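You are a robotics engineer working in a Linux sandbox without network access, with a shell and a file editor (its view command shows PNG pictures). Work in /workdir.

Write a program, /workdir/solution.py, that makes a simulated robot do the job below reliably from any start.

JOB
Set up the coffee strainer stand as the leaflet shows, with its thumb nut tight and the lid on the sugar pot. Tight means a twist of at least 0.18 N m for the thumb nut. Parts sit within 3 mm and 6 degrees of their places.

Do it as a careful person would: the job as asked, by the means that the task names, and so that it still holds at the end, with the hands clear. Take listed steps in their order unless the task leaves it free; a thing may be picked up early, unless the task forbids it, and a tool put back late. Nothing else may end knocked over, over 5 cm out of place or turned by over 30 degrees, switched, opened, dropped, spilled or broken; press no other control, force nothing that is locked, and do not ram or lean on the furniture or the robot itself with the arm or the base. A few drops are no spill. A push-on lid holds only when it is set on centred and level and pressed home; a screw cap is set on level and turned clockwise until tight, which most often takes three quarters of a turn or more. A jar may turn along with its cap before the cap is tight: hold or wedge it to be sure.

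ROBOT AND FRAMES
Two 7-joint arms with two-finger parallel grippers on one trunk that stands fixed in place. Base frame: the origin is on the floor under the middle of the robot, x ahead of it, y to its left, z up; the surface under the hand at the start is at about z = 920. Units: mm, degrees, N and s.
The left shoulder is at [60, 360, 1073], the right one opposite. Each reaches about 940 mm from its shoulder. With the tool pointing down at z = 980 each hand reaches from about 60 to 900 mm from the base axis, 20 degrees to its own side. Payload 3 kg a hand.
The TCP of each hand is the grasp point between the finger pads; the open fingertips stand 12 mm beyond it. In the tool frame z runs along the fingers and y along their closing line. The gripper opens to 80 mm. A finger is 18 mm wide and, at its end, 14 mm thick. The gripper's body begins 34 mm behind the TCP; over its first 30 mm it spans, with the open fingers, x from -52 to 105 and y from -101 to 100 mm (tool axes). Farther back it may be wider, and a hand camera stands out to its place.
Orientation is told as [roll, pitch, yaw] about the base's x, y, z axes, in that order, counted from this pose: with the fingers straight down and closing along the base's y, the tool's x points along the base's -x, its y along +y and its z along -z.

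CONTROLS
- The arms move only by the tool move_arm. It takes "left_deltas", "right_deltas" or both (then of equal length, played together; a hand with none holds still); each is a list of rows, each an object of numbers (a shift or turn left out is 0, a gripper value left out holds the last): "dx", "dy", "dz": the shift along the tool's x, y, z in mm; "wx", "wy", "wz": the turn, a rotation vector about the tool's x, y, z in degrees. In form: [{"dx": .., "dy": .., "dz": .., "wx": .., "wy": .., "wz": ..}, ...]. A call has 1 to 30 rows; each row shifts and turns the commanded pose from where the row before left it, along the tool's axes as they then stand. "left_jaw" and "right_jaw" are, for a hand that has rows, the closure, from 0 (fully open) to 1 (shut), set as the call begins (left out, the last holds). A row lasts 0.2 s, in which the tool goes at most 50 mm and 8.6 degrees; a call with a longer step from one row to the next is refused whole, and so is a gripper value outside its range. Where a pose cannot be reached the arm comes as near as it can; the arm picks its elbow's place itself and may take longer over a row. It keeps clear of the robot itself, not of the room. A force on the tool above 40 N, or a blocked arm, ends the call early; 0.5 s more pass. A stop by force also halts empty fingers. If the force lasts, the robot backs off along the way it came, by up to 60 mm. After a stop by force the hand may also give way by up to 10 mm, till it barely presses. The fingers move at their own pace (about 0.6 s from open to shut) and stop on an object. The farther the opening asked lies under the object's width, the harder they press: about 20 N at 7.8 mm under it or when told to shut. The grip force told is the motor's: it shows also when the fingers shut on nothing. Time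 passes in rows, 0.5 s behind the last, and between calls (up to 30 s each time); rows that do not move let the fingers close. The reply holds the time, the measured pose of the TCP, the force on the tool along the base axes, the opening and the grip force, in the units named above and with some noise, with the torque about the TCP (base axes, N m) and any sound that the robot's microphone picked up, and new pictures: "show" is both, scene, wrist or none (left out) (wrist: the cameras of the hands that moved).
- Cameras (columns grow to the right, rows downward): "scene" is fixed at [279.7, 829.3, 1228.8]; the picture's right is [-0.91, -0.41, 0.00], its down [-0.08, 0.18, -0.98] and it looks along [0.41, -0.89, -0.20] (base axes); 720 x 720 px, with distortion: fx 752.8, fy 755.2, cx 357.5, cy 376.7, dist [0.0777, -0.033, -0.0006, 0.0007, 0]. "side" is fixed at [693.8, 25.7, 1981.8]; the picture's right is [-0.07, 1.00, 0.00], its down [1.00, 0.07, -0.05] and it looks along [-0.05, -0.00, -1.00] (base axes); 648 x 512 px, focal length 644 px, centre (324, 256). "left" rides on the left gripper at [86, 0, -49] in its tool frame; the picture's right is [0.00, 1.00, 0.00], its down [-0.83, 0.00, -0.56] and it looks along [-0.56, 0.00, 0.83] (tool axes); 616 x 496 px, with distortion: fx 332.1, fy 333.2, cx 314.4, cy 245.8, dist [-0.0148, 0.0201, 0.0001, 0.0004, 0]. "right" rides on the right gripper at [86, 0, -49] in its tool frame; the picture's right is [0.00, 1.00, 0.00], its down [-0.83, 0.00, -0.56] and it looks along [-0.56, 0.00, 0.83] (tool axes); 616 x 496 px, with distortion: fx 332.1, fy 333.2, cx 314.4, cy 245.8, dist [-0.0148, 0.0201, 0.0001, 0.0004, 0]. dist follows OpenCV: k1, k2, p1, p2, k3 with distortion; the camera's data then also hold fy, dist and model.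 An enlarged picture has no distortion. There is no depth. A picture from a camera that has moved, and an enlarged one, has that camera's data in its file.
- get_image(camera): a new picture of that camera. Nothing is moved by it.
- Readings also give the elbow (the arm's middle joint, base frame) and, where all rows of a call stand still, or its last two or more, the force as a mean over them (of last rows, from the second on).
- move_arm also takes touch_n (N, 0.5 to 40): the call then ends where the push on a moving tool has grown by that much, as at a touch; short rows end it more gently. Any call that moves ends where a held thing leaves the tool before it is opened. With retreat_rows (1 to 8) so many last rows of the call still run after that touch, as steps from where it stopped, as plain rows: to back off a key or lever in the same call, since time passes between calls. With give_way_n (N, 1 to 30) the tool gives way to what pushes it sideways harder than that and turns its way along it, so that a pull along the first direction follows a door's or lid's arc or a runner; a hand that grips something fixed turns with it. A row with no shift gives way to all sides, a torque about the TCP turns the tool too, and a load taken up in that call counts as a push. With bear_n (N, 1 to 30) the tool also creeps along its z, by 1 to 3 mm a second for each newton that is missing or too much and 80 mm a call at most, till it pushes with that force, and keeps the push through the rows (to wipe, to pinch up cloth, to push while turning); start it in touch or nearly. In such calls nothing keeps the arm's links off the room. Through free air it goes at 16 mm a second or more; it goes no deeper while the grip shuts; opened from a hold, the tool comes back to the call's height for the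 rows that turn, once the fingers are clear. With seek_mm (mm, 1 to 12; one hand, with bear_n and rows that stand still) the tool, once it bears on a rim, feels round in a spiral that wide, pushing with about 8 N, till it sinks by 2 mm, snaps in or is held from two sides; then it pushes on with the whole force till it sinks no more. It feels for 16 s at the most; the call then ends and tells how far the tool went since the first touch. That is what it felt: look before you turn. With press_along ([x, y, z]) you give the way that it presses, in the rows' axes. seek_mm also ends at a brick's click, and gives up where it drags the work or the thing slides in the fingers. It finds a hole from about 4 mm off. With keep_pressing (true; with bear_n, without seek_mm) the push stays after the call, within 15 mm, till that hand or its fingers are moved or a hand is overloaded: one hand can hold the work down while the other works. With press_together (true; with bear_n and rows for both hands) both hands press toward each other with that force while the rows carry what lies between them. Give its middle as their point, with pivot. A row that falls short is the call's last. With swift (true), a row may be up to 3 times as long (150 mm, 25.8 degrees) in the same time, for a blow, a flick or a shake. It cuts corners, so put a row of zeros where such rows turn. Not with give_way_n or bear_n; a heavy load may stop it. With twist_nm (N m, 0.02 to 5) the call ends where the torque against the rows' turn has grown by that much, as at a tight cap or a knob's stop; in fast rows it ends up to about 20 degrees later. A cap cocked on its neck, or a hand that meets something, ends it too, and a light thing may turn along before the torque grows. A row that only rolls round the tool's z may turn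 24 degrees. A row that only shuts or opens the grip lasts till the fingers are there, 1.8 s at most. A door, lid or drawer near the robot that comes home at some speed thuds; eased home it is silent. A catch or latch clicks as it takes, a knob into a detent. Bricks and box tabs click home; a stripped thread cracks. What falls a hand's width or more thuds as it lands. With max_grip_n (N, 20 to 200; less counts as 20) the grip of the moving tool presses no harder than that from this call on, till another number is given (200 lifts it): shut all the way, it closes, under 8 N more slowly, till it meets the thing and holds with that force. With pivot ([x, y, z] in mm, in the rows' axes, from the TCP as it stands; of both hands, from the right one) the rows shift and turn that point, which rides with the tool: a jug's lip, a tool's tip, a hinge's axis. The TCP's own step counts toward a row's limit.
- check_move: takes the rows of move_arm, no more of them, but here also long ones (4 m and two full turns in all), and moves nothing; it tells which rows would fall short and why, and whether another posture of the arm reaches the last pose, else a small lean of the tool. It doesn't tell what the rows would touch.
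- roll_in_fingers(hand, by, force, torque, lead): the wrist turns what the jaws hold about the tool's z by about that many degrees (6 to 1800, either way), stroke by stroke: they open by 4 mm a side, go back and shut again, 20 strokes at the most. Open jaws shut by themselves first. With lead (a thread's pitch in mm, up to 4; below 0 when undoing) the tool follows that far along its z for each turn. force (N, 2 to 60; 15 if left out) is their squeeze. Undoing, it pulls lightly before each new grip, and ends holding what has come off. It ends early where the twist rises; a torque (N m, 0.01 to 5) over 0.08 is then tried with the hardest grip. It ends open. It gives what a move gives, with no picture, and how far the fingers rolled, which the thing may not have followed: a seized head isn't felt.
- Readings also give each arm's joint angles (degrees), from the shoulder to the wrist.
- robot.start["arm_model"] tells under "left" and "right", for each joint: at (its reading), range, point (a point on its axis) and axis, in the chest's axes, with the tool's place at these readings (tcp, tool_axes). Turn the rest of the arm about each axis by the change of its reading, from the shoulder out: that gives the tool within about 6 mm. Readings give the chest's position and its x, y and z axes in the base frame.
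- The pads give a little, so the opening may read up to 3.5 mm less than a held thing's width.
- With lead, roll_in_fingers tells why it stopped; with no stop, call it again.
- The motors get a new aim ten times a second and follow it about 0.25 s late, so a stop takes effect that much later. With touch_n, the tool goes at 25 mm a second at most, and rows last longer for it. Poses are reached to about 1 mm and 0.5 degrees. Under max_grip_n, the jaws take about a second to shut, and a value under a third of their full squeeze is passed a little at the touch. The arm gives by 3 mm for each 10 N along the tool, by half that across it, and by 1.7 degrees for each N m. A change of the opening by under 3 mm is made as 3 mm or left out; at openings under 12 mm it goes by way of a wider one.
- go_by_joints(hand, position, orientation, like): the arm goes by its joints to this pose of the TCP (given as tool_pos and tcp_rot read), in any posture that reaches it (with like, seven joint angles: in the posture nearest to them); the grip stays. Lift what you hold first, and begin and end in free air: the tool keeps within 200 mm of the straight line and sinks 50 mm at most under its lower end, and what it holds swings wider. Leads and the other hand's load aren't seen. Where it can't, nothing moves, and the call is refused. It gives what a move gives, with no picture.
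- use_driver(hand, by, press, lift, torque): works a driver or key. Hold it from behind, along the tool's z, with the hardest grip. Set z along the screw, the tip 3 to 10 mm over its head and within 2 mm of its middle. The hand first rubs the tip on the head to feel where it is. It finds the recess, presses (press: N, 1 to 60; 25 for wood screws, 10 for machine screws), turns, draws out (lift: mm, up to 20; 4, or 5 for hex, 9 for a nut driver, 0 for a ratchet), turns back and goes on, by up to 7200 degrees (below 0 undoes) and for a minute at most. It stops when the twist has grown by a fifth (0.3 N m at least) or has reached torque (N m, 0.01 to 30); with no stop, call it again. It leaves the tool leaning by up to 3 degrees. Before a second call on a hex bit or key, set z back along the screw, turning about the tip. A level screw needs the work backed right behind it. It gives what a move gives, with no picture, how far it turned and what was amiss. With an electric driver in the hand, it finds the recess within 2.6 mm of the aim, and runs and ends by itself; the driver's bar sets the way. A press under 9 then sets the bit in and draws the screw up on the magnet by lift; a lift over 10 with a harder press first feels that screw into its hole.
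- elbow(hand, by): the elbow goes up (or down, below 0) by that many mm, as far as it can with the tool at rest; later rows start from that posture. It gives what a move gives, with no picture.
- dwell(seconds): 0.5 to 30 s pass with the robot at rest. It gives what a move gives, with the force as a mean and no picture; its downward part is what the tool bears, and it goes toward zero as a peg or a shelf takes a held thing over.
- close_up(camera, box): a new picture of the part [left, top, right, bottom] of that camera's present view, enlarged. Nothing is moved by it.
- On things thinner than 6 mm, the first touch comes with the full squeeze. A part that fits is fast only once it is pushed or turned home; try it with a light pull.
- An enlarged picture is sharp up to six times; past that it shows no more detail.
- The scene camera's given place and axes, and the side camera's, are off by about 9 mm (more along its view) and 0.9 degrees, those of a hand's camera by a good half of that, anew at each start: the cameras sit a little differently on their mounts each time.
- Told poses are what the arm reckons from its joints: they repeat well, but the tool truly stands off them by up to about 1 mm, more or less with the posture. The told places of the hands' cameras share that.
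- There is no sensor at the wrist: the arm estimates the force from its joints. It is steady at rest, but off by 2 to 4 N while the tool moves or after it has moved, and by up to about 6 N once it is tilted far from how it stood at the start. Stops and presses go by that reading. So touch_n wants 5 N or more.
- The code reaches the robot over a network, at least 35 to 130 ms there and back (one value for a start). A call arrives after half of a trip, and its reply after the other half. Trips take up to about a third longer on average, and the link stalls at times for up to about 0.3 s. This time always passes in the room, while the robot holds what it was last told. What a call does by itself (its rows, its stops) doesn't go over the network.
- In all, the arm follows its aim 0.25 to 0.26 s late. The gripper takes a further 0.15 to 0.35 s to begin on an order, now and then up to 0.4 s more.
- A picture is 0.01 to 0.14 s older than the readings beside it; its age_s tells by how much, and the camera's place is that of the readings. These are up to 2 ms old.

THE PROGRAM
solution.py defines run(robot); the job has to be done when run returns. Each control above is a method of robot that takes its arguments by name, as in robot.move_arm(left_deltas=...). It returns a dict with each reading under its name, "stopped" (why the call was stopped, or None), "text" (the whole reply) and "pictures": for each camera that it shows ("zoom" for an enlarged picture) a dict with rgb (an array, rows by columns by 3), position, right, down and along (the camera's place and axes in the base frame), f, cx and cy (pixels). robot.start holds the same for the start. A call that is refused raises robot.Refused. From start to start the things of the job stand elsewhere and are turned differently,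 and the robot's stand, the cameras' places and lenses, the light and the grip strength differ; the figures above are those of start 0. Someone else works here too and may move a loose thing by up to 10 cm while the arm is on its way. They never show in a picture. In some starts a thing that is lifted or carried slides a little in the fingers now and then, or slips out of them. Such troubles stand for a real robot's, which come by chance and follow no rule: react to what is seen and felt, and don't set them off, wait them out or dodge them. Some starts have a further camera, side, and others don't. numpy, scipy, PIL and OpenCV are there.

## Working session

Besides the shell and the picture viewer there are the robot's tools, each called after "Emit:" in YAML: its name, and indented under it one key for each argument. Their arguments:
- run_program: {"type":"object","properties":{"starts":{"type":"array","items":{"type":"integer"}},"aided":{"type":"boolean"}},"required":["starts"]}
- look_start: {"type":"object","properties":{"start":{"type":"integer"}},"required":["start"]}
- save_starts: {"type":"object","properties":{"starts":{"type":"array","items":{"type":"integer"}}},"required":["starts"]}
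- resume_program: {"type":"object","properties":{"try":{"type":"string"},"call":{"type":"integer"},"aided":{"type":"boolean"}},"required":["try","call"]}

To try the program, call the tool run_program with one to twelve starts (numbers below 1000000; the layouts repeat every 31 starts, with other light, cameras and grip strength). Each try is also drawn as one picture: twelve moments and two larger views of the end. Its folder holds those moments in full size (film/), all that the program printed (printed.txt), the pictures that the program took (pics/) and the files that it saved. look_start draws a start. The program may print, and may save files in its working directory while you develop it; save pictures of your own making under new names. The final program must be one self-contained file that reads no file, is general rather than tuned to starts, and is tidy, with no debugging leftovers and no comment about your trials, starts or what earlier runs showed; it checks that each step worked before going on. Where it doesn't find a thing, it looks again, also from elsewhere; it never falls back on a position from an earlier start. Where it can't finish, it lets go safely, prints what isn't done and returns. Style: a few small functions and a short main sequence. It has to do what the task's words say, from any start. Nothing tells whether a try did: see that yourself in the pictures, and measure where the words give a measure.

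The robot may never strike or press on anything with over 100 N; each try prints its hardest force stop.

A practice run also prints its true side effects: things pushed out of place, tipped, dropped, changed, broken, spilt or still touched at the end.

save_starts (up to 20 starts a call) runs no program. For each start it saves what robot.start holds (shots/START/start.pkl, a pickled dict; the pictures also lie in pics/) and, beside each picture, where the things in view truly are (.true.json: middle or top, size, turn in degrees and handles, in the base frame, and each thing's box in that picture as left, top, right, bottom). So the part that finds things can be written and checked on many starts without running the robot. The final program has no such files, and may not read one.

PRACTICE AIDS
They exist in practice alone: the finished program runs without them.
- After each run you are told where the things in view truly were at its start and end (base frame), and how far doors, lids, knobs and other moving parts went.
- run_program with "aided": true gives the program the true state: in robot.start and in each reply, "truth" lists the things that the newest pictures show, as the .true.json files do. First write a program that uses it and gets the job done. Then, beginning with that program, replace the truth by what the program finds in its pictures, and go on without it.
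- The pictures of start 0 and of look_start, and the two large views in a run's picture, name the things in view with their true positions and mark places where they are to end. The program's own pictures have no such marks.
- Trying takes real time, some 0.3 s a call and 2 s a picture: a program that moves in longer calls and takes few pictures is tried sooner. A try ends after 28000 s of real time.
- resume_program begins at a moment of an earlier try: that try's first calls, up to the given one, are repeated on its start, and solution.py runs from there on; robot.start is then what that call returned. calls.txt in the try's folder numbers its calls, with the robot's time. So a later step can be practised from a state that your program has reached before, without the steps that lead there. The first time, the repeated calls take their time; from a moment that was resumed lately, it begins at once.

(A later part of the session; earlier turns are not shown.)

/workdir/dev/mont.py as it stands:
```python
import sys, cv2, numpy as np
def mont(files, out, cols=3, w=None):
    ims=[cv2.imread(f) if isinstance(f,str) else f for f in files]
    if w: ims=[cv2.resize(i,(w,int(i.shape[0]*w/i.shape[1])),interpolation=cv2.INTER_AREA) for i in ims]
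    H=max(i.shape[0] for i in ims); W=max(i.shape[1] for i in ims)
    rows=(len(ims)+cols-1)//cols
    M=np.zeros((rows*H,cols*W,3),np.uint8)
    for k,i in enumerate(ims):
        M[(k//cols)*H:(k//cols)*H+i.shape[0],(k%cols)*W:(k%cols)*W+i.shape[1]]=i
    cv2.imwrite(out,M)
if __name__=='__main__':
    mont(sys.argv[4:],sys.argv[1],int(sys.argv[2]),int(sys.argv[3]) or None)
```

```bash
cd /workdir; cat dev/src/3_vision.py
```

```text
# ---------------------------------------------------------------- seeing

AREA = (300, 1100), (-480, 540)  # the part of the table that is searched, in x and y
FINGER = np.array([(x, y * np.interp(z, (-24, -4), (27.5, 14)), z) for x, y, z in
                   product(np.linspace(-9.5, 9.5, 5), np.linspace(0, 1, 5), np.linspace(-34, 12, 11))])


def fingers(gap):
    """Points of the two fingers in the tool's frame."""
    return [(FINGER + (0, gap / 2, 0)) * (1, side, 1) for side in (1, -1)]


class Camera:
    """What is learnt about a hand's camera: how it truly sits on its mount, and the table's colour in it."""

    def __init__(self):
        self.mount, self.tint = EYE, None


class View:
    """An undistorted picture from a hand's camera."""

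    def __init__(self, picture, camera, tool, gap, table):
        self.camera, self.tool, self.gap, self.told = camera, tool, gap, pose(picture['position'])
        self.told[:3, :3] = Rotation.from_matrix(np.c_[picture['right'], picture['down'], picture['along']]).as_matrix()
        self.lens = np.array([[picture['f'], 0, picture['cx']], [0, picture.get('fy', picture['f']), picture['cy']], [0, 0, 1]])
        size, distortion = picture['rgb'].shape[1::-1], np.array(picture.get('dist', np.zeros(5)))
        maps = cv2.initUndistortRectifyMap(self.lens, distortion, None, self.lens, size, cv2.CV_32FC1)
        rgb = cv2.remap(picture['rgb'], *maps, cv2.INTER_CUBIC, borderMode=cv2.BORDER_REPLICATE).astype(np.float32)
        self.lab = cv2.cvtColor(rgb / 255, cv2.COLOR_RGB2Lab) * np.float32([1, 1.5, 1.5])
        red, green, blue = np.log(cv2.GaussianBlur(rgb, (0, 0), 1) + 4).transpose(2, 0, 1)
        self.tone = np.dstack([red - green, green - blue, green])
        self.measure_table(table)

    @property
    def pose(self):
        return self.told @ self.camera.mount

    def pixels(self, points, shift=EYE):
        p = apply(inv(self.pose @ shift), points) @ self.lens.T
        return p[:, :2] / np.maximum(p[:, 2:], 1)

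    def sample(self, image, points):
        u, v = np.round(self.pixels(points)).astype(int).T
        return image[v.clip(0, image.shape[0] - 1), u.clip(0, image.shape[1] - 1)]

    @property
    def open(self):
        """The pixels that are neither at the border nor covered by a finger."""
        mask = np.ones(self.tone.shape[:2], np.uint8)
        for finger in fingers(self.gap):
            cv2.fillConvexPoly(mask, cv2.convexHull(np.int32(self.pixels(apply(self.tool, finger)))), 0)
        return cv2.erode(mask, np.ones((9, 9)), borderValue=0) > 0

    def measure_table(self, table):
        """Takes the table's brightness from this picture, and its colour from the camera's first one."""
        points = np.array(list(product(range(400, 850, 10), range(-300, 350, 10), [table])))
        tones = self.sample(self.tone, points)[self.sample(self.open, points)]
        tone = np.median(tones if len(tones) else self.tone[self.open], axis=0)
        if self.camera.tint is None:
            self.camera.tint = tone[:2]
        self.tone -= np.r_[self.camera.tint, tone[2]]

    def coloured(self, thing):
        return (cv2.inRange(self.tone, *thing.colour.T) > 0) & self.open

    def snap(self, points, tangents, reach):
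        """For each point of a model's edge: the nearest picture edge across it, its normal, and whether there is one."""
        pixels = self.pixels(points)
        along = unit(self.pixels(points + .1 * tangents) - pixels)
        across, offsets = along[:, ::-1] * (-1, 1), np.arange(-reach - 2, reach + 2.01, .5)
        lines = pixels[:, None] + across[:, None] * offsets[:, None]
        profile = np.mean([cv2.remap(self.lab, np.float32(lines + k * along[:, None]), None, cv2.INTER_LINEAR,
                                     borderMode=cv2.BORDER_REPLICATE) for k in (-1, 0, 1)], axis=0)
        slope = norm(gaussian_filter1d(profile, 1.5, axis=1, order=1), axis=2) * 2
        before, peak, after, offsets = slope[:, :-2], slope[:, 1:-1], slope[:, 2:], offsets[1:-1]
        merit = peak * ((peak >= before) & (peak > after) & (abs(offsets) <= reach)) * np.exp(-(offsets / reach) ** 2)
        best = np.arange(len(points)), merit.argmax(1)
        fine = .25 * (before - after)[best] / np.minimum((before - 2 * peak + after)[best], -1e-6)
        return pixels + across * (offsets[best[1]] + fine.clip(-.25, .25))[:, None], across, merit[best] > 1.2

    def plan(self, image, height, cell):
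        """The image as it falls on the level plane at a height; rows run along y and columns along x."""
        plane = np.array([[cell, 0, AREA[0][0]], [0, cell, AREA[1][0]], [0, 0, height], [0, 0, 1]])
        size = tuple(int((high - low) / cell) for low, high in AREA)
        return cv2.warpPerspective(np.float32(image), self.lens @ inv(self.pose)[:3] @ plane, size,
                                   flags=cv2.INTER_LINEAR | cv2.WARP_INVERSE_MAP)


def colour_guesses(thing, views, floor):
    """Poses in which a thing lying on the floor level covers its colour best, each also the other way round."""
    paint = apply(thing.rest, np.vstack(thing.patches))
    rest = pose((*-paint[:, :2].mean(0), 0)) @ thing.rest
    radius = norm(paint[:, :2] - paint[:, :2].mean(0), axis=1).max()
    cell, heights = max(1.5, radius / 25), paint[:, 2].min() + np.ptp(paint[:, 2]) * np.array([.2, .5, .8])
    plans = [sum(view.plan(view.coloured(thing), floor + z, cell) for view in views) /
             np.maximum(1, sum(view.plan(view.open, floor + z, cell) for view in views)) for z in heights]
    span = np.arange(-int(radius / cell) - 5, int(radius / cell) + 6) * cell
    grid = np.array(list(product(heights, span, span)))[:, ::-1]
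    peaks = []
    for yaw in [0] if thing.round else range(0, 360, 5):
        distance = carve(thing.painted, apply(inv(pose(yaw=yaw) @ rest), grid)).reshape(3, len(span), len(span))
        body, halo = np.float32(distance < cell / 2), np.float32(abs(distance.min(0) - 3 * cell) < 1.5 * cell)
        score = sum(cv2.filter2D(plan, -1, layer) for plan, layer in zip(plans, body)) / body.sum()
        score -= cv2.filter2D(np.min(plans, axis=0), -1, halo) / halo.sum()
        tops = np.argwhere((score > max(.15, .4 * score.max())) & (score == cv2.dilate(score, np.ones((15, 15)))))
        peaks += [(score[row, col], AREA[0][0] + col * cell, AREA[1][0] + row * cell, yaw) for row, col in tops]
    kept = []
    for _, x, y, yaw in sorted(peaks, reverse=True):
        if len(kept) < 5 and all(np.hypot(x - a, y - b) > radius / 3 or abs(wrap(yaw - c)) > 30 for a, b, c in kept):
            kept.append((x, y, yaw))
    return [pose((x, y, floor), yaw + flip) @ rest for x, y, yaw in kept for flip in ([0] if thing.round else [0, 180])]


def least_misfit(misfit, x, weights, blur, slack):
    """Robust least squares; `slack` tells how far each unknown is expected to be from zero."""
    for _ in range(4):
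        error = misfit(x)
        slopes = np.stack([(misfit(x + change) - error) * 1e3 for change in np.eye(len(x)) / 1e3], axis=1)
        trust, prior = weights / (blur ** 2 + error ** 2), 1 / np.square(slack)
        x = x - np.linalg.solve(slopes.T * trust @ slopes + np.diag(prior), slopes.T @ (trust * error) + prior * x)
    return x


Fit = namedtuple('Fit', 'pose share mount')  # share: how much of the model's edges the pictures bear out
ON_TABLE = 10, 10, .3, .02, .02, 10          # how far a pose may be off: shifts along and turns about x, y and z
UNCALIBRATED = 10, 10, 10, .5, .5, 10
STEADY = 1, 1, .5, .05, .05, .3
LOOSE = 2, 2, 1, 2, 2, 3
IN_HAND = .7, .2, .7, .3, 1.5, .3
MOUNT = 4, 4, 4, .5, .5, .5


class Scene:
    """Where the things are believed to be."""

    def __init__(self):
        self.table, self.at = 920., {}

    def distance(self, points, limit, without=()):
        """The distance of points from the nearest thing, or `limit` if that is less."""
        distances = [THINGS[name].distance(apply(inv(T), points), limit) for name, T in self.at.items() if name not in without]
        return np.min(distances + [np.full(points.shape[:-1], limit)], axis=0)

    def shown(self, name, T, points, view):
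        """Which of a thing's own points the view shows, were the thing in the pose T."""
        points = apply(T, points)
        shown = view.sample(view.open, points)
        sights = view.pose[:3, 3] - points[shown]
        depths = np.minimum(np.r_[1:16, 16:260:4], norm(sights, axis=1)[:, None])
        rays = points[shown, None] + unit(sights)[:, None] * depths[..., None]
        distance = np.minimum(self.distance(rays, 2, [name]) - 1, THINGS[name].distance(apply(inv(T), rays), 1))
        shown[shown] = distance.min(1) > -.15
        return shown

    def marks(self, name, T, views):
        """For each view that shows the thing: the view, and the points and tangents of the edges it shows."""
        marks = []
        for view in views:
            points, tangents = THINGS[name].edges(apply(inv(T), view.pose[:3, 3]))
            shown = self.shown(name, T, points, view)
            if shown.sum() > 10:
                marks.append((view, points[shown], tangents[shown]))
        return marks

    def colour_share(self, name, T, view):
        """How much of the thing's painted patches has its colour in the view; None if that shows too little of them."""
        coloured, shares = cv2.dilate(np.uint8(view.coloured(THINGS[name])), np.ones((5, 5))), []
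        for patch in THINGS[name].patches:
            patch = patch[::1 + len(patch) // 150]
            shown = self.shown(name, T, patch, view)
            if shown.mean() > .12:
                shares.append(view.sample(coloured, apply(T, patch[shown])).mean())
        return np.mean(shares) if shares else None

    def fit(self, name, T, views, slack, reach=4, axes=None):
        """Moves the pose T till the model's edges lie on the pictures' edges, which are sought up to `reach` away.

        `slack` holds for the frame `axes` (the base's axes at the thing, if none); six more values free the camera's mount.
        """
        marks, axes = self.marks(name, T, views), pose(T[:3, 3]) if axes is None else axes
        if not marks:
            return Fit(T, 0, EYE)
        x = np.zeros(len(slack))

        def poses(x):
            return axes @ nudge(x[:6]) @ inv(axes) @ T, nudge(x[6:]) if len(x) > 6 else EYE

        def misfit(x):
            moved, mount = poses(x)
            return np.concatenate([((view.pixels(apply(moved, points), mount) - pixels) * across).sum(1)
                                   for (view, points, _), (pixels, across, _) in zip(marks, snaps)])

        scale = np.median([view.lens[0, 0] / norm(apply(T, points.mean(0)) - view.pose[:3, 3]) for view, points, _ in marks])
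        for width in np.geomspace(max(2, reach * scale), 2, 5):
            moved, mount = poses(x)
            seen = [view.pose @ inv(mount) @ inv(view.pose) @ moved for view, _, _ in marks]
            snaps = [view.snap(apply(S, points), tangents @ S[:3, :3].T, width) for S, (view, points, tangents) in zip(seen, marks)]
            weights = np.concatenate([found * min(1, 12 / len(found)) for _, _, found in snaps])
            x = least_misfit(misfit, x, weights, max(width / 4, .2 * scale), slack)
        share = np.mean((weights > 0) & (abs(misfit(x)) < max(.8, .5 * scale)))
        moved, mount = poses(x)
        return Fit(moved @ pose(yaw=-step_to(T, moved)[5] * THINGS[name].round), share, mount)

    def likeness(self, name, T, views, slack=ON_TABLE):
        """How well the edges and colours in the views agree with the thing lying about there, from 0 to 1."""
        scores = []
        for view in views:
            fit = self.fit(name, T, [view], slack, max(5, THINGS[name].step, 1.5 * slack[2]))
            colour = self.colour_share(name, fit.pose, view)
            if fit.share and colour is not None:
                scores.append(fit.share * colour)
        return np.mean(scores) if scores else 0

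    def search(self, name, views, slack=ON_TABLE):
        """Looks all over the table for a thing, and notes where it is. Tells whether it was found."""
        thing = THINGS[name]
        guesses = [T for T in colour_guesses(thing, views, self.table)
                   if self.distance(apply(T, thing.skin), 1, [name]).min() > -6]
        scores = [self.likeness(name, T, views, slack) for T in guesses]
        if max(scores, default=0) < .42:
            return False
        self.at[name] = self.fit(name, guesses[np.argmax(scores)], views, ON_TABLE, max(5, thing.step)).pose
        return True
```

```bash
cd /workdir; cat dev/src/4_arm.py dev/src/5_plan.py
```

```text
# ---------------------------------------------------------------- the arms' reach and bulk

SIDE = {'left': 1, 'right': -1}
PAD = lift(4)  # the middle of the finger pads, in the tool's frame
HAND = np.vstack([loft.skin(9) for loft in (
    Loft((-110, -34), (16, 4), (16, 97)),                     # body
    Loft((-85, -47), 1, (11, 44), at=pose((-40, 0, 0))),      # box on its back
    Loft((-78, -46), 1, (15, 12), at=pose((90, 0, 0))),       # camera
    Loft((0, 60), 6, at=pose((30, 0, -100), pitch=58)),       # its bracket
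    Loft((-260, -110), 46),                                   # wrist
    Loft((-150, -110), 30, (0, 58)))])


def posture(hand, tools):
    """For poses of the tool, with the elbow up: the strain (over 1 is too near a limit), the wrist's place and its spin."""
    shoulder, (x, y, z, tcp) = np.array([60, 360 * SIDE[hand], 1073]), np.moveaxis(np.array(tools)[..., :3, :], -1, 0)
    forearm = unit(tcp - 207 * z - shoulder)
    for _ in range(6):
        link = unit(np.cross(z, np.cross(forearm, z)))
        wrist = tcp - 207 * z - 88 * link
        reach, out = norm(wrist - shoulder, axis=-1), unit(wrist - shoulder)
        side = unit(np.cross((0, 0, 1), out))
        dip = np.arccos(((reach ** 2 + 392.8 ** 2 - 326.6 ** 2) / (2 * reach * 392.8)).clip(-1, 1))[..., None] + np.radians(12.1)
        forearm = out * np.cos(dip) - np.cross(out, side) * np.sin(dip)
    bend, swivel = (np.degrees(np.arccos((a * b).sum(-1).clip(-1, 1))) for a, b in ((forearm, z), (np.cross(link, z), side)))
    spin = wrap(np.degrees(np.arctan2(-(link * y).sum(-1), -(link * x).sum(-1))) + 45 * SIDE[hand])
    strains = (reach - 620) / 88, (420 - reach) / 90, (45 - bend) / 30, (swivel - 60) / 45, (abs(spin) - 100) / 45
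    return np.max(strains, axis=0).clip(0), wrist, spin


def angles(hand, tool):
    """Yaw, pitch and roll of the tool, with the yaw in the turn that the wrist's range allows."""
    roll, pitch, yaw = Rotation.from_matrix((tool @ DOWN)[:3, :3]).as_euler('xyz', degrees=True)
    near = posture(hand, tool)[2] - 45 * SIDE[hand] + np.degrees(np.arctan2(tool[1, 3] - 360 * SIDE[hand], tool[0, 3] - 60))
    return np.array([near + wrap(yaw - near), pitch, roll])


def line(corners, step):
    """Tool poses along straight lines through corners (x, y, z, yaw, pitch, roll); what is held level stays level."""
    poses = []
    for a, b in zip(corners, corners[1:]):
        count = int(np.ceil(max(norm((b - a)[:3]) / step, norm((b - a)[3:]) / 6.5, 1e-6)))
        poses += [pose(p[:3], *p[3:]) @ DOWN for p in np.linspace(a, b, count + 1)[1:]]
    return poses


def viewpoint(target, distance, yaw, slope):
    """The tool's pose from which its camera looks at a point, along a yaw and down by a slope."""
    tool = pose(yaw=yaw, pitch=slope - 56) @ DOWN
    return pose(target - apply(tool, np.array([86, 0, -49]) + distance * np.array([-.56, 0, .83]))) @ tool


def bulk(hand, tool, gap):
    """Points of the hand, and the middle of the wrist joint."""
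    return apply(tool, np.vstack([HAND, *fingers(gap)])), posture(hand, tool)[1]


def clearance(scene, hand, tool, gap, without=(), load=np.zeros((0, 3))):
    """How far the hand and its load (points in the tool's frame) keep from the things, and from the table."""
    points, wrist = bulk(hand, tool, gap)
    points = np.vstack([points, apply(tool, load)])
    things = min(scene.distance(points, 30, without).min(), scene.distance(wrist[None], 100, without)[0] - 65)
    return things, min(points[:, 2].min(), wrist[2] - 65) - scene.table


# ---------------------------------------------------------------- choosing grips

Grip = namedtuple('Grip', 'tool width cost')  # the tool's pose in the part's frame
Part = namedtuple('Part', 'support seat depth catch grips')
Plan = namedtuple('Plan', 'cost hand grip goal')
TILTS, HEADINGS = (0, 15, 25, 35, 45, -15, -30), range(0, 360, 15)
STANDOFF = 75


def grip(place, tilt, width, cost=0, roll=0):
    """A grip with the pads at a place, closing along its y. A tilt above 0 raises the camera."""
    return Grip(place @ pose(roll=roll) @ pose(pitch=tilt) @ DOWN @ inv(PAD), width, cost)


def lean(tilt):
    """Upright hands are best, and a raised camera is better than a lowered one."""
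    return (tilt / (60 if tilt > 0 else 30)) ** 2


def above(level, tilt):
    """The height of the pads' middle at which the fingertips just clear a level."""
    return level + 2.5 + 8 * np.cos(np.radians(tilt)) + 9.5 * abs(np.sin(np.radians(tilt)))


def round_grips(level, width):
    return [grip(pose((0, 0, above(level, tilt)), yaw), tilt, width, lean(tilt)) for yaw, tilt in product(HEADINGS, TILTS)]


def post_grips():
    """Slanted grips can stand the post up; the others serve to shift it on the table."""
    sides = [pose(yaw=yaw) for yaw in (0, 90, 180, 270)]
    return [grip(side @ pose((11 - above(0, 90 + tilt), 0, z)), tilt, 22, abs(z - 104) / 40 + abs(tilt + 50) / 60)
            for side, tilt, z in product(sides, (-45, -50, -60), (104, 94, 84))] + \
           [grip(side @ pose((-4, 0, z), pitch=-90) @ pose(yaw=yaw), 0, 22, np.inf)
            for side, yaw, z in product(sides, (0, 180), (88, 70, 106, 55, 120))]


def ring_grips():
    """Grips across the tongue can set the arm on the post; those on the ring's wall serve to shift it."""
    return [grip(pose((0, -8, above(0, tilt)), yaw), tilt, 32, lean(tilt)) for yaw, tilt in product((90, 270), TILTS)] + \
           [grip(RING_SPOT @ pose(yaw=yaw) @ pose((0, 34.5, above(0, tilt)), flip), tilt, 11, np.inf)
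            for yaw, flip, tilt in product(range(45, 316, 30), (0, 180), (0, 20, 35))]


def handle_grips():
    """The camera measures the strainer best from the side of its rim."""
    return [grip(pose((60, 0, 11), yaw), tilt, 12, lean(tilt) + (roll / 50) ** 2 + yaw / 180, roll)
            for yaw, tilt, roll in product((0, 180), TILTS, range(-45, 46, 15))]


# In the leaflet's order. `seat` is in the support's frame; a part overlaps its support by `depth`, closely by `catch`.
PARTS = {
    'post': Part('base', POST_SPOT @ lift(7), 21, 21, post_grips()),
    'mug': Part('base', MUG_SPOT @ pose((0, 0, 23), 200), 5, 5, round_grips(33, 56)),
    'pot': Part('base', POT_SPOT @ lift(23), 5, 5, round_grips(20, 50)),
    'lid': Part('pot', lift(38.6), 7, 7, round_grips(12, 14)),
    'ring arm': Part('post', lift(156), 28, 13, ring_grips()),
    'nut': Part('post', lift(176), 8, 8, round_grips(0, 26.3)),
    'strainer': Part('ring arm', RING_SPOT @ lift(14), 58, 8, handle_grips()),
}


def hover(name):
    """How high a part is lifted before it goes sideways."""
    return PARTS[name].depth + 22


def visit_strain(hand, name, tools):
    """The worst strain at poses of the tool, backed off from them, and with the part lifted."""
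    return np.max([posture(hand, T)[0] for T in (tools, tools @ lift(-STANDOFF), lift(hover(name)) @ tools)], axis=0)


def leeway(scene, hand, name, tool, grip):
    """The least clearance of the barely open hand on its way in to a grip; 0 if it would touch anything."""
    gap, least = grip.width + 6, np.inf
    for back in map(lift, (0, -20, -45, -STANDOFF)):
        things, table = clearance(scene, hand, tool @ back, gap, [name])
        if min(things, table + 1) < 1.5 or THINGS[name].distance(bulk(hand, grip.tool @ back, gap)[0], 5).min() < 1.5:
            return 0
        least = min(least, things)
    return least


class Planner:
    """Finds the easiest way to move one part in the scene as it stands."""

    def __init__(self, scene, name):
        self.scene, self.name, self.known = scene, name, {}

    def crowding(self, hand, place, grip):
        """What it costs that things stand near the hand while it grips the part at a place."""
        tool = place @ grip.tool
        key = hand, *np.round(tool, 2).flat
            room = leeway(self.scene, hand, self.name, tool, grip)
            self.known[key] = max(0, 3 / room - .2) if room else np.inf

    def direct(self, start, goal, final=True):
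        """The hand, grip and turn of the goal that bring the part from one pose to another."""
        grips = [grip for grip in PARTS[self.name].grips if grip.cost < np.inf or not final]
        tools, goals = np.array([grip.tool for grip in grips]), goal @ np.array(THINGS[self.name].turns)
        options, best = [], Plan(np.inf, None, None, None)
        for hand in SIDE:
            take, put = (visit_strain(hand, self.name, places @ tools) for places in (start, goals[:, None]))
            options += [Plan(take[g] ** 2 + put[t, g] ** 2 + (grips[g].cost if final else 0), hand, grips[g], goals[t])
                        for t, g in np.argwhere(np.maximum(take, put) < 1)]
        for plan in sorted(options, key=lambda plan: plan.cost):
            cost = plan.cost
            for place in start, plan.goal:
                cost += self.crowding(plan.hand, place, plan.grip) if cost < best.cost else 0
            if cost < best.cost:
                best = plan._replace(cost=cost)
        return best

    def staged(self, start, goal):
        """A plan that lays the part down on a free spot from which it can be brought to its goal."""
        scene, thing, best = self.scene, THINGS[self.name], Plan(np.inf, None, None, None)
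        spots = sorted(product(range(450, 700, 60), range(-240, 400, 60)), key=lambda spot: norm(spot - start[:2, 3]))
        for spot, yaw in product(spots, [0] if thing.round else range(0, 360, 30)):
            stage = pose((*spot, scene.table), yaw) @ thing.rest
            if best.cost > 3 and scene.distance(apply(stage, thing.skin), 30, [self.name]).min() >= 30:
                plan = self.direct(start, stage, final=False)
                cost = plan.cost + (self.direct(stage, goal).cost if plan.cost < best.cost else 0)
                if cost < best.cost:
                    best = plan._replace(cost=cost)
        return best
```

```bash
cd /workdir; cat dev/src/6_arm.py dev/src/7_job.py
```

```text
# ---------------------------------------------------------------- one arm

class Arm:
    """An arm, its camera, and the part that it holds."""

    def __init__(self, robot, hand, scene):
        self.robot, self.hand, self.scene, self.camera = robot, hand, scene, Camera()
        self.load, self.hold, self.origin = None, EYE, EYE  # the part's name, its pose in the tool's frame, and where the tool took it
        self.read(robot.start)

    def read(self, reply):
        roll, pitch, yaw = reply[self.hand + '_tcp_rot']
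        self.tool = pose(reply[self.hand + '_tool_pos'], yaw, pitch, roll) @ DOWN
        self.gap, self.torque = reply[self.hand + '_finger_gap'], reply[self.hand + '_wrist_torque']
        if self.load:
            self.scene.at[self.load] = self.tool @ self.hold

    def send(self, poses, **options):
        """Goes through poses, one a row. Tells whether it got to the end."""
        for first in range(0, len(poses), 30):
            batch = poses[first:first + 30]
            rows = [dict(zip(('dx', 'dy', 'dz', 'wx', 'wy', 'wz'), step_to(a, b).tolist()))
                    for a, b in zip([self.tool, *batch], batch)]
            reply = self.robot.move_arm(**{self.hand + '_deltas': rows}, **options)
            self.read(reply)
            if reply['stopped'] or norm(step_to(self.tool, batch[-1])) > 10:
                return False
        return True

    def open_to(self, gap):
        self.send([self.tool], **{self.hand + '_jaw': float(np.clip(1 - gap / 80, 0, 1))})

    def corner(self, tool):
        return np.r_[tool[:3, 3], angles(self.hand, tool)]

    def slide(self, goal, step=25, **options):
        """Goes straight to a pose. Tells whether it got there."""
        return self.send(line([self.corner(self.tool), self.corner(goal)], step), **options)

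    def room(self, tool):
        load = apply(self.hold, THINGS[self.load].skin) if self.load else np.zeros((0, 3))
        return min(clearance(self.scene, self.hand, tool, self.gap, [self.load], load))

    def route(self, goal):
        """Poses that lead to the goal within reach and clear of all things: straight, or else higher and nearer."""
        start, end = self.corner(self.tool), self.corner(goal)
        room = min(20, self.room(self.tool) - 2, self.room(goal) - 2)
        strain = max(1, *posture(self.hand, [self.tool, goal])[0]) + .1
        detours = [[start, end]]
        for rise, pull in product((0, 50, 100, 160, 220), (0, .15, .3)):
            a, b = start.copy(), end.copy()
            a[2] = b[2] = max(start[2], end[2]) + rise
            pulled = [np.r_[c[:2] + pull * ((60, 360 * SIDE[self.hand]) - c[:2]), c[2:]] for c in (a, b)]
            detours += [[start, a, *pulled, b, end], [start, *pulled, end], [start, a, pulled[1], end], [start, pulled[0], b, end]]
        for corners in detours:
            poses = line(corners, 30 if self.load else 40)
            if posture(self.hand, poses)[0].max() < strain and all(self.room(tool) >= room for tool in poses):
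                return poses
        raise Trouble(f'the {self.hand} arm finds no clear way')

    def aim(self, goal, held=EYE):
        """Takes out the last half millimetre by which the tool, or a pose held in it, misses the goal."""
        for _ in range(4):
            miss = step_to(self.tool @ held, goal @ held)
            if norm(miss[:3]) < .35 and norm(miss[3:]) < .4:
                break
            self.send([self.tool @ held @ nudge(.6 * miss) @ inv(held)])

    def feel_in(self):
        """Presses the held part down lightly and feels round with it till it sinks."""
        down = (-self.tool[2, :3]).tolist()
        self.read(self.robot.move_arm(**{self.hand + '_deltas': [{}, {}]}, bear_n=6, seek_mm=3, press_along=down))

    def travel(self, goal):
        if not self.send(self.route(goal)):
            raise Trouble(f'the {self.hand} arm was stopped on its way')

    def look(self):
        picture = self.robot.get_image(camera=self.hand)['pictures'][self.hand]
        return View(picture, self.camera, self.tool, self.gap, self.scene.table)

    def look_from(self, tool):
        """Takes a picture from a pose, or from as near to it as the arm reaches with ease."""
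        inward = unit(np.array([60 - tool[0, 3], 360 * SIDE[self.hand] - tool[1, 3], 0]))
        poses = [pose(inward * distance) @ tool for distance in range(0, 300, 15)]
        self.travel(poses[np.argmin(posture(self.hand, poses)[0].clip(.8))])
        return self.look()

    def park(self):
        parked = pose((420, 450 * SIDE[self.hand], self.scene.table + 330)) @ DOWN
        if norm(step_to(self.tool, parked)) > 15:
            self.travel(parked)


# ---------------------------------------------------------------- the job

OVERVIEWS = (580, 200, 0, 72), (700, 170, -160, 88)  # aim of the left camera in x and y, its yaw and slope; the right mirrors it
SPARE_VIEWS = (780, 330, -90, 70), (450, 250, -90, 80), (520, 0, -30, 60)
BASE_VIEWS = (20, 0, 230, -180, 85), (-30, 0, 230, -90, 55), (0, 40, 300, 45, 60), (0, 0, 240, 0, 45)
PITCH, THREAD = 1, 6  # the nut's lead, and how far it runs down the stud


class Job:
    def __init__(self, robot):
        self.scene, self.done, self.refused = Scene(), [], robot.Refused
        self.arms = {hand: Arm(robot, hand, self.scene) for hand in SIDE}

    def use(self, hand):
        """The arm to work with, once the other is out of its way."""
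        for other in self.arms.values():
            if other.hand != hand:
                other.park()
        return self.arms[hand]

    def goal(self, name):
        return self.scene.at[PARTS[name].support] @ PARTS[name].seat

    # ---- finding and measuring

    def overview(self, hand, aims):
        arm, side = self.use(hand), SIDE[hand]
        arm.open_to(80)
        return [arm.look_from(viewpoint((x, y * side, self.scene.table), 410, yaw * side, slope)) for x, y, yaw, slope in aims]

    def calibrate(self, hand):
        """Learns how a camera sits on its hand from views of the base. Returns views of the table."""
        arm, side, views = self.arms[hand], SIDE[hand], self.overview(hand, OVERVIEWS)
        if not (self.scene.search('base', views, UNCALIBRATED) or
                self.scene.search('base', self.overview(hand, SPARE_VIEWS), UNCALIBRATED)):
            raise Trouble('the base is not to be seen')
        base = self.scene.at['base']
        views += [arm.look_from(viewpoint(base[:3, 3] + (x, y * side, 28), distance, yaw * side, slope))
                  for x, y, distance, yaw, slope in BASE_VIEWS]
        fit = max((self.scene.fit('base', base @ pose(yaw=flip), views, (10, 10, 1, .02, .02, 5) + MOUNT, 12)
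                   for flip in (0, 180)), key=lambda fit: fit.share)
        if fit.share < .55:
            raise Trouble('the views of the base do not agree')
        self.scene.at['base'], arm.camera.mount = fit.pose, arm.camera.mount @ fit.mount
        return views[:3]

    def survey(self):
        self.find_all([view for hand in SIDE for view in self.calibrate(hand)])

    def find_all(self, views=()):
        """Finds everything that is not yet part of the stand, from more places if need be."""
        scene, former = self.scene, self.scene.at['base']
        views = list(views) or [view for hand in SIDE for view in self.overview(hand, OVERVIEWS)]
        if scene.likeness('base', former, views) < .5 and scene.search('base', views):
            self.move_stand(former, scene.at['base'])
        missing = [name for name in ('leaflet', *PARTS) if name not in self.done and
                   (name not in scene.at or scene.likeness(name, scene.at[name], views) < .5)]
        for name in missing:
            scene.at.pop(name, None)
        for hand in (None, *SIDE):
            views += self.overview(hand, SPARE_VIEWS) if hand and missing else []
            missing = [name for name in missing if not scene.search(name, views)]
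        if 'strainer' not in self.done + missing:
            scene.at['beaker'] = scene.at['strainer'] @ inv(THINGS['strainer'].rest)

    def move_stand(self, old, new):
        for name in self.done:
            self.scene.at[name] = new @ inv(old) @ self.scene.at[name]
        self.scene.at['base'] = new

    def measure(self, name, views, slack, axes=None):
        """Corrects a thing's pose from views; the search for its edges widens till most of them are found."""
        fit = Fit(None, 0, None)
        for reach in (3, 7, 14):
            if fit.share < .75:
                wider = self.scene.fit(name, self.scene.at[name], views, np.multiply(slack, reach / 3), reach, axes)
                fit = wider if wider.share > fit.share + .05 else fit
        if fit.share < .45:
            raise Trouble(f'the {name} is not where it should be')
        if name == 'base':
            self.move_stand(self.scene.at[name], fit.pose)
        self.scene.at[name] = fit.pose

    def check_surroundings(self, view):
        for name in set(self.scene.at) - {'beaker', *self.done}:
            share = self.scene.colour_share(name, self.scene.at[name], view)
            if share is not None and share < .2:
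                raise Trouble(f'the {name} has been moved')

    def watch(self, arm, support):
        """Measures the held part and what it goes onto in one picture."""
        view = arm.look()
        self.measure(arm.load, [view], IN_HAND, arm.tool @ PAD)
        arm.hold = inv(arm.tool) @ self.scene.at[arm.load]
        if support:
            self.measure(support, [view], STEADY)

    # ---- moving a part

    def opening(self, arm, name, tool, grip):
        """A gap that shares out the free room between the inside and the outside of the fingers."""
        return grip.width + 6 + np.clip(leeway(self.scene, arm.hand, name, tool, grip) - 3, 0, 12)

    def pick(self, name, plan):
        """Looks at a part again and again on the way in, shuts the fingers on it and lifts it."""
        arm, scene = self.use(plan.hand), self.scene
        slack = ON_TABLE if abs(scene.at[name][2, 3] - scene.table - THINGS[name].rest[2, 3]) < 3 else LOOSE

        def tool(back=0):
            return scene.at[name] @ plan.grip.tool @ lift(-back)

        arm.open_to(80)
        for back in (2 * STANDOFF, STANDOFF):
            view = arm.look_from(tool(back))
            self.check_surroundings(view)
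            self.measure(name, [view], slack)
        arm.open_to(self.opening(arm, name, tool(), plan.grip))
        for back in (STANDOFF / 2, 0):
            if not arm.slide(tool(back), 4, touch_n=9):
                raise Trouble(f'the fingers met something on their way to the {name}')
            self.measure(name, [arm.look()], np.minimum(slack, STEADY))
        if norm(step_to(arm.tool, tool())[:3]) > 3:
            raise Trouble(f'the {name} has shifted')
        arm.aim(tool())
        arm.open_to(0)
        arm.load, arm.hold, arm.origin = name, inv(plan.grip.tool), arm.tool
        if abs(arm.gap + .7 - plan.grip.width) > 3 or not arm.slide(lift(hover(name)) @ arm.tool, 8):
            raise Trouble(f'the fingers have no hold on the {name}')
        self.watch(arm, None)

    def put(self, arm, support, seat):
        """Lowers the held part onto a seat, given in its support's frame, and tries again while it stands too high."""
        name, part = arm.load, PARTS[arm.load]

        def goal():
            return self.scene.at.get(support, EYE) @ seat

        arm.travel(lift(hover(name)) @ goal() @ inv(arm.hold))
        self.watch(arm, support)
        for trial in range(5):
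            arm.slide(lift(part.catch + 5) @ goal() @ inv(arm.hold), 4, touch_n=9)
            self.watch(arm, support)
            tool = goal() @ inv(arm.hold)
            arm.aim(lift(part.catch + 3) @ tool, arm.hold)
            if trial:
                arm.feel_in()
            arm.slide(lift(tool[2, 3] - arm.tool[2, 3] - 3) @ arm.tool, 1.2, touch_n=8)
            self.watch(arm, support)
            if -3.5 < self.scene.at[name][2, 3] - goal()[2, 3] < 2:
                return
            arm.slide(lift(part.catch + 5 - self.scene.at[name][2, 3] + goal()[2, 3]) @ arm.tool, 4)
        raise Trouble(f'the {name} does not go in')

    def release(self, arm, grip):
        name, arm.load = arm.load, None
        arm.open_to(self.opening(arm, name, arm.tool, grip))
        arm.slide(arm.tool @ lift(-STANDOFF), 10)
        arm.open_to(80)
        view = arm.look()
        self.measure(name, [view], LOOSE)
        if name == 'ring arm' and self.scene.at[name][2, 3] > self.scene.table + 100:
            self.measure('post', [view], LOOSE)

    def miss(self, name):
        """By how many mm and degrees a part is off its place."""
        misses = [step_to(self.goal(name) @ turn, self.scene.at[name]) for turn in THINGS[name].turns]
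        miss = min(misses, key=lambda step: norm(step[3:]))
        return norm(miss[:3]), norm(miss[3:5] if THINGS[name].round else miss[3:])

    def bring(self, name):
        """Brings a part to its place, by way of a free spot on the table if no grip serves for the whole way."""
        scene, support = self.scene, PARTS[name].support
        if name not in scene.at:
            raise Trouble(f'the {name} is not to be seen')
        planner = Planner(scene, name)
        plan = planner.direct(scene.at[name], self.goal(name))
        if not plan.grip:
            staging = planner.staged(scene.at[name], self.goal(name))
            if not staging.grip:
                raise Trouble(f'no grip is found for the {name}')
            self.pick(name, staging)
            self.put(self.arms[staging.hand], None, staging.goal)
            self.release(self.arms[staging.hand], staging.grip)
            return self.bring(name)
        seat = inv(scene.at[support]) @ plan.goal
        self.pick(name, plan)
        self.put(self.arms[plan.hand], support, seat)
        self.release(self.arms[plan.hand], plan.grip)
        scene.at[name] = scene.at[name] @ inv(seat) @ PARTS[name].seat
        distance, angle = self.miss(name)
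        if distance > 2.5 or angle > 9:
            raise Trouble(f'the {name} is {distance:.1f} mm and {angle:.0f} degrees off its place')
        if name in ('post', 'mug', 'pot', 'lid'):  # their seats tell more exactly how they stand than one picture does
            scene.at[name] = self.goal(name) @ pose(yaw=step_to(self.goal(name), scene.at[name])[5])

    # ---- the nut

    def stroke_plan(self, nut):
        """The hand, the tilt and the range of headings that allow the longest easy strokes about the nut."""
        plans = []
        for hand, tilt in product(SIDE, TILTS):
            grips = [grip(pose((0, 0, above(0, tilt)), yaw), tilt, 26.3) for yaw in HEADINGS]
            strains = posture(hand, [nut @ g.tool for g in grips])[0]
            free = [strain < .95 and leeway(self.scene, hand, 'nut', nut @ g.tool, g) > 0 for strain, g in zip(strains, grips)]
            for first, count in product(range(len(grips)), range(3, 14, 2)):
                span = np.arange(first, first + count) % len(grips)
                if np.all(np.array(free)[span]):
                    cost = 6 / (count - 1) + lean(tilt) + strains[span].max() ** 2
                    plans.append((cost, hand, grips[0], HEADINGS[first], HEADINGS.step * (count - 1)))
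        if not plans:
            raise Trouble('no hand can turn the nut')
        return min(plans, key=lambda plan: plan[0])[1:]

    def tighten(self):
        scene = self.scene
        scene.at['ring arm'] = self.goal('ring arm')
        upright = self.goal('post') @ PARTS['nut'].seat
        nut = lift(-THREAD) @ pose((scene.at['nut'][:3, 3] + upright[:3, 3]) / 2)
        hand, grip, low, span = self.stroke_plan(nut)
        arm = self.use(hand)

        def swing(start, end, height, step=7.5):
            """Turns the hand about the nut from one heading to another."""
            headings = np.linspace(start, end, 2 + int(abs(end - start) / step))[1:]
            if not arm.send([nut @ pose((0, 0, height), heading) @ grip.tool for heading in headings]):
                raise Trouble('the hand was stopped at the nut')

        def stroke(height, step):
            arm.open_to(0)
            swing(low + span, low, height, step)
            arm.open_to(grip.width + 14)
            swing(low, low + span, height)

        def twists(gap):
            """The torque on the hand at short steps of a tightening turn that spans one flat of the knurl."""
            arm.open_to(gap)
            torques = []
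            for heading in low + span - np.arange(3, min(span, 45), 3):
                arm.send([nut @ pose(yaw=heading) @ grip.tool] * 3)
                torques.append(arm.torque[2])
            arm.open_to(grip.width + 14)
            swing(heading, low + span, 0)
            return np.array(torques)

        start = nut @ pose((0, 0, THREAD / 2), low + span) @ grip.tool
        arm.travel(start @ lift(-STANDOFF))
        arm.open_to(grip.width + 14)
        arm.slide(start, 4, touch_n=9)
        for turned in np.arange(0, THREAD / PITCH + .5, span / 360):
            stroke(max(0, THREAD / 2 - turned * PITCH), 7.5)
        idle = twists(grip.width + 14)
        for _ in range(4):
            for _ in np.arange(0, 180, span):
                stroke(0, 3)
            twist = np.convolve(twists(0) - idle, np.ones(3) / 3, 'valid').max()
            if twist > .2:
                break
        arm.slide(arm.tool @ lift(-STANDOFF), 10)
        arm.open_to(80)
        scene.at['nut'] = nut
        view = arm.look()
        for name in ('nut', 'ring arm'):
            self.measure(name, [view], LOOSE)
        print(f'The nut holds a twist of {twist:.2f} N m.')

    # ---- the whole

    def let_go(self, arm):
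        """Puts back what a hand still holds, and takes the hand away."""
        if arm.load and arm.gap > 4:
            arm.slide(lift(hover(arm.load)) @ arm.tool, 8)
            arm.travel(lift(hover(arm.load)) @ arm.origin)
            arm.slide(lift(-2) @ arm.origin, 2, touch_n=8)
        elif arm.load:
            del self.scene.at[arm.load]
        arm.load = None
        if arm.gap < 75:
            arm.open_to(arm.gap + 10)
            arm.slide(arm.tool @ lift(-STANDOFF), 10)

    def attempt(self, step, *details):
        """Does a step; after any trouble it clears the hands, looks at everything again and starts the step anew."""
        for tried in range(6):
            try:
                for arm in self.arms.values() if tried else ():
                    self.let_go(arm)
                if tried and step != self.survey:
                    self.find_all()
                return step(*details)
            except (Trouble, self.refused) as trouble:
                print(f'Trouble: {trouble}.')
        raise Trouble('too many attempts')


def run(robot):
    job = Job(robot)
    try:
        job.attempt(job.survey)
        for name in PARTS:
            if name not in job.done:
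                job.attempt(job.bring, name)
                if name == 'nut':
                    job.attempt(job.tighten)
                job.done.append(name)
    except Trouble:
        print('Not done:', ', '.join(name for name in PARTS if name not in job.done))
    for arm in job.arms.values():
        job.let_go(arm)
        arm.park()
```

```bash
cd /workdir; cat dev/debug.py dev/lib.py dev/sub.py dev/log.sh dev/t_plan.py; ls runs
```

```text
# ================= practice-only logging
import pickle, traceback, time as _t
np.set_printoptions(suppress=True, linewidth=170, precision=1)
_REC=[]; _STATE={}; _RESUME=None; _NAME={'soapstone base':'base','square post':'post','enamel mug':'mug','sugar pot':'pot','sugar pot lid':'lid','ring arm':'ring arm','coffee strainer':'strainer','thumb nut':'nut','drip beaker':'beaker','coffee stand leaflet':'leaflet'}
_S={'time':0,'truth':{},'n':0,'calls':0}
import builtins as _b
_LOG=[]; _ALL={}
def print(*a): _LOG.append(' '.join(map(str,a)))
def _verdict():
    if 'base' not in _ALL: return ''
    b=_ALL['base']; B=pose((*b['centre'][:2],920),b['yaw']); out=[]
    want={'post':((-40,47,99),None),'mug':((-50.8,-27.9,52),200),'pot':((60,-15,45.8),None),'lid':((60,-15,76.1),None),'ring arm':((-40,0,170),0),'nut':((-40,47,185),None),'strainer':((-5.5,-24,156.5),0)}
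    for n,(p,y) in want.items():
        t=_ALL.get(n)
        if t: out.append('%s %s t%d%s'%(n[:4],np.round(apply(inv(B),np.array(t['centre']))-p).astype(int).tolist(),t['tilt'],'' if y is None else ' y%d'%wrap(t['yaw']-b['yaw']-y)))
    return ' | '.join(out).replace(', ',',')
def _call(r,kw):
    try: return r.move_arm(**kw)
    except r.Refused as e: print('  !! refused',e); raise
class _Robot:
    def __init__(s,r): s.r=r; s.start=r.start
    def __getattr__(s,k): return getattr(s.r,k)
    def move_arm(s,**kw):
        r=_call(s.r,kw); _S['time']=r['time_s']; _S['calls']+=1
        h='left' if 'left_deltas' in kw else 'right'
        if r['stopped'] or 'reach' in r['text'] or 'sound' in r['text'].lower() or 'heard' in r['text']:
            keys=('time_s','tool_pos','tcp_rot','wrist_','finger_','joint','elbow','chest','mean force')
            print('    call',_S['calls'],'STOP',[l.split('; the commanded')[0].replace('the force on the tool changed by as much as was asked','touch')[:200] for l in r['text'].split('\n') if not any(k in l.split(':')[0] for k in keys)],r[h+'_tool_pos'],r[h+'_wrist_force'],r[h+'_finger_gap'])
        _S['last']=r
        return r
    def get_image(s,camera):
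        r=s.r.get_image(camera=camera); _S['pic']=r['pictures'][camera]; _S['calls']+=1
        _S['truth']={_NAME.get(t['name'],t['name']):t for t in r.get('truth',[])}; _ALL.update(_S['truth'])
        return r
_look=Arm.look
def _l(s):
    v=_look(s); v.n=len(_REC); _REC.append(dict(hand=s.hand,pic=_S['pic'],tool=s.tool,gap=s.gap,at=dict(s.scene.at),load=s.load,truth=_S['truth'],cam=s.camera,fits=[])); return v
Arm.look=_l
_measure=Job.measure
def _m(s,name,views,slack,axes=None):
    T=s.scene.at[name]; shares=[]; fit=s.scene.fit
    def f(*a): r=fit(*a); shares.append(round(r.share,2)); return r
    s.scene.fit=f
    try: _measure(s,name,views,slack,axes)
    finally:
        del s.scene.fit
        N=s.scene.at[name]; t=_S['truth'].get(name); _REC[views[-1].n]['fits'].append((name,T,N,slack,axes))
        mid={'base':(0,0,14),'post':(0,0,92),'mug':(11,0,29),'pot':(0,0,22.8),'lid':(0,0,14.5),'ring arm':(0,-47,7),'nut':(0,0,8),'strainer':(34.5,0,-20.5)}[name]
        print('    v%d %-8s'%(views[-1].n,name),np.array(shares).tolist(),'at',N[:3,3],'moved',np.r_[N[:3,3]-T[:3,3],Rotation.from_matrix(N[:3,:3]@T[:3,:3].T).as_rotvec(degrees=True)],*(('err',apply(N,np.array(mid,float))-t['centre'],'tilt',t['tilt']) if t else ()))
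Job.measure=_m
def _trace(cls,name,show=lambda *a:''):
    f=getattr(cls,name)
    def g(s,*a,**k):
        print('[%d s, call %d]'%(_S['time'],_S['calls']),name,show(s,*a))
        _STATE[_S['calls']]=_STATE.get(_S['calls']) or dict(at=dict(s.scene.at),done=list(s.done),arms={h:(a.camera.mount,a.camera.tint,a.load,a.hold,a.origin) for h,a in s.arms.items()})
        return f(s,*a,**k)
    setattr(cls,name,g)
_trace(Job,'pick',lambda s,n,p:(n,p.hand,round(float(p.cost),2),angles(p.hand,s.scene.at[n]@p.grip.tool).round().tolist(),angles(p.hand,p.goal@p.grip.tool).round().tolist(),p.grip.tool[:3,3].round().tolist()))
for _n in ('put','release','tighten','find_all','calibrate','let_go','square','inspect'):
    if hasattr(Job,_n): _trace(Job,_n)
_sp=Job.stroke_plan
def _spl(s,*a): r=_sp(s,*a); print('    strokes',r[0],angles(r[0],r[1].tool).round(),r[2:]); return r
Job.stroke_plan=_spl
_conv=np.convolve
def _c(a,*r): print('    twist',np.round(a,2).tolist()); return _conv(a,*r)
np.convolve=_c
_aim=Arm.aim
def _a(s,goal,held=EYE):
    c=_S['calls']; _aim(s,goal,held); print('    aim',_S['calls']-c,(s.tool@held)[:3,3]-(goal@held)[:3,3],'q',_S['last'][s.hand+'_joint angles'])
Arm.aim=_a
_ti=Trouble.__init__
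def _tr(s,*a): print('  !! [%d s, call %d]'%(_S['time'],_S['calls']),*a); _ti(s,*a)
Trouble.__init__=_tr
_run=run
def run(robot):
    t=_t.process_time()
    if _RESUME:
        import glob
        def survey(job):
            st=pickle.load(open(glob.glob('/workdir/runs/%s*/state.pkl'%_RESUME[0])[0],'rb'))[_RESUME[1]]; _S['calls']=_RESUME[1]
            job.scene.at=st['at']; job.done=st['done']
            for h,a in job.arms.items(): a.camera.mount,a.camera.tint,a.load,a.hold,a.origin=st['arms'][h]
            _RESUME[2](job)
        Job.survey=survey
    try: _run(_Robot(robot))
    except Exception: _b.print(traceback.format_exc()[-900:])
    finally:
        for r in _REC: r['cam']=(r['cam'].mount,r['cam'].tint)
        pickle.dump(_STATE,open('state.pkl','wb')); pickle.dump(_REC,open('rec.pkl','wb')); open('log.txt','w').write('\n'.join(_LOG)+'\n')
        _b.print('\n'.join(l.strip()[:150] for l in _LOG if '!!' in l or 'left the tool' in l or 'Error' in l or l.startswith(('Not','The nut','Trouble: ref')) or 'ound' in l and 'STOP' in l)[-1200:]); _b.print(_verdict(),'cpu %.0f s, %d pictures'%(_t.process_time()-t,len(_REC)))
import sys,time,pickle,glob,json,os
exec(''.join(open(f).read() for f in sorted(glob.glob('/workdir/dev/src/[1-9]_*.py'))))
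sys.path.insert(0,'/workdir/dev')
from mont import mont
np.set_printoptions(suppress=True,linewidth=170,precision=2)
NAME={'soapstone base':'base','square post':'post','enamel mug':'mug','sugar pot':'pot','sugar pot lid':'lid','ring arm':'ring arm','coffee strainer':'strainer','thumb nut':'nut','drip beaker':'beaker','coffee stand leaflet':'leaflet'}
def truth_pose(t):
    n=NAME[t['name']]; c=np.array(t['centre'],float); y=t['yaw']; c[2]=920.
    T=pose(c,y)
    if n=='post': T=pose(c,y+180)@THINGS[n].rest
    if n=='mug': T=T@pose((-11,0,0))
    if n=='ring arm': T=T@pose((0,47,0))
    if n=='strainer': T=T@pose((-34.5,0,70))
    if n=='leaflet': T=T@pose((0,-96,0))
    return n,T
def yaw_of(T): return np.degrees(np.arctan2(T[1,0],T[0,0]))
def draw(scene,view,names=None,poses=None):
    im=cv2.cvtColor(cv2.cvtColor(view.lab/np.float32([1,1.5,1.5]),cv2.COLOR_Lab2RGB),cv2.COLOR_RGB2BGR); im=np.uint8(im.clip(0,1)*255)
    im[~view.open]//=2
    im=cv2.resize(im,None,fx=2,fy=2,interpolation=cv2.INTER_CUBIC)
    for n in names or scene.at:
        T=(poses or scene.at)[n]
        for v,p,t in scene.marks(n,T,[view]):
            for u in view.pixels(apply(T,p)): cv2.circle(im,(int((u[0]*2+.5)*16),int((u[1]*2+.5)*16)),20,(0,255,0),-1,cv2.LINE_AA,4)
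    return im
def load_survey(f):
    recs,truth=pickle.load(open(f,'rb')); cams={h:Camera() for h in SIDE}
    V={h:[View(p,cams[h],tool,gap,920) for hh,p,tool,gap in recs if hh==h] for h in SIDE}
    return V,cams,dict(truth_pose(t) for t in truth.values())
def load_rec(run):
    R=pickle.load(open(glob.glob('/workdir/runs/%s*/rec.pkl'%run)[0],'rb'))
    return R
def rview(r):
    c=Camera(); c.mount,c.tint=r['cam']; v=View(r['pic'],c,r['tool'],r['gap'],920); s=Scene(); s.at=dict(r['at']); return v,s
def load_state(run,call=None):
    S=pickle.load(open(glob.glob('/workdir/runs/%s*/state.pkl'%run)[0],'rb'))
    if call is None: return S
    s=Scene(); s.at=dict(S[call]['at']); return s,S[call]
import glob
def sub(a,b):
    hits=[f for f in sorted(glob.glob('/workdir/dev/src/[1-9]_*.py')) if a in open(f).read()]
    assert len(hits)==1 and open(hits[0]).read().count(a)==1,(a,hits)
    s=open(hits[0]).read(); open(hits[0],'w').write(s.replace(a,b))
def between(a,z,b):
    hits=[f for f in sorted(glob.glob('/workdir/dev/src/[1-9]_*.py')) if a in open(f).read()]
    assert len(hits)==1 and open(hits[0]).read().count(a)==1,(a,hits)
    s=open(hits[0]).read(); i=s.index(a); j=s.index(z,i+len(a)) if z else len(s); open(hits[0],'w').write(s[:i]+b+s[j:])
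#!/bin/bash
f=$(ls -d /workdir/runs/$1*|head -1)/log.txt
if [ -n "$3" ]; then sed -n "/$2/,/$3/p" $f; else sed -n "/${2:-.}/,\$p" $f; fi | sed 's/  */ /g; s/\[ /[/g; s/ \]/]/g; s/-0\. /0 /g; s/\. / /g' | cut -c1-220
exec(open('/workdir/dev/lib.py').read())
def layout(i):
    T={}
    for f in glob.glob(f'/workdir/shots/{i}/pics/*.true.json'):
        for t in json.load(open(f))['things']: n,P=truth_pose(t); T[n]=P
    for f in glob.glob(f'/workdir/runs/016_start{i+31}/survey.pkl'):
        for t in pickle.load(open(f,'rb'))[1].values(): n,P=truth_pose(t); T[n]=P
    if 'leaflet' not in T: T['leaflet']=T['base']@pose((0,135,0))
    if 'beaker' not in T: T['beaker']=T['strainer']@lift(-70)
    return T
if __name__=='__main__':
  for i in (map(int,sys.argv[1].split(',')) if len(sys.argv)>1 else range(31)):
    class Rb: Refused=None; start=pickle.load(open(f'shots/{i}/start.pkl','rb'))
    job=Job(Rb); sc=job.scene; sc.at.update(layout(i)); out='%2d'%i; t=time.time()
    for n in PARTS:
        P=Planner(sc,n); p=P.direct(sc.at[n],job.goal(n)); out+=' |'+n[:4]
        if not p.grip:
            s=P.staged(sc.at[n],job.goal(n))
            if s.grip: out+=' STAGE %s%.1f'%(s.hand[0],s.cost); sc.at[n]=s.goal; p=P.direct(sc.at[n],job.goal(n))
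        if p.grip: a=angles(p.hand,p.goal@p.grip.tool); out+=' %s%.1f %d/%d'%(p.hand[0],p.cost,round(a[0]),round(a[1]))+('/%d'%round(a[2]) if abs(a[2])>1 else '')
        else: out+=' NONE'
        sc.at[n]=job.goal(n)
        if n=='nut':
            try: r=job.stroke_plan(pose(sc.at[n][:3,3])@lift(-6)); out+=' |str %s %d %d'%(r[0][0],round(angles(r[0],r[1].tool)[1]),r[3])
            except Trouble: out+=' |NO STROKE'
    print(out,'%.0fs'%(time.time()-t),flush=True)
003_start0
004_start0
005_start0
006_start0
007_start0
008_start0
009_start0
010_start0
011_start0
012_start0
013_start0
014_start0
015_start0
016_start31
016_start32
016_start33
016_start34
016_start35
016_start36
016_start37
016_start38
016_start39
016_start40
016_start41
016_start42
017_start32
017_start34
018_start32
018_start33
019_start33
020_start33
021_start33
022_start33
023_start34
023_start35
024_start36
024_start37
024_start38
024_start39
024_start40
024_start41
024_start42
024_start43
```

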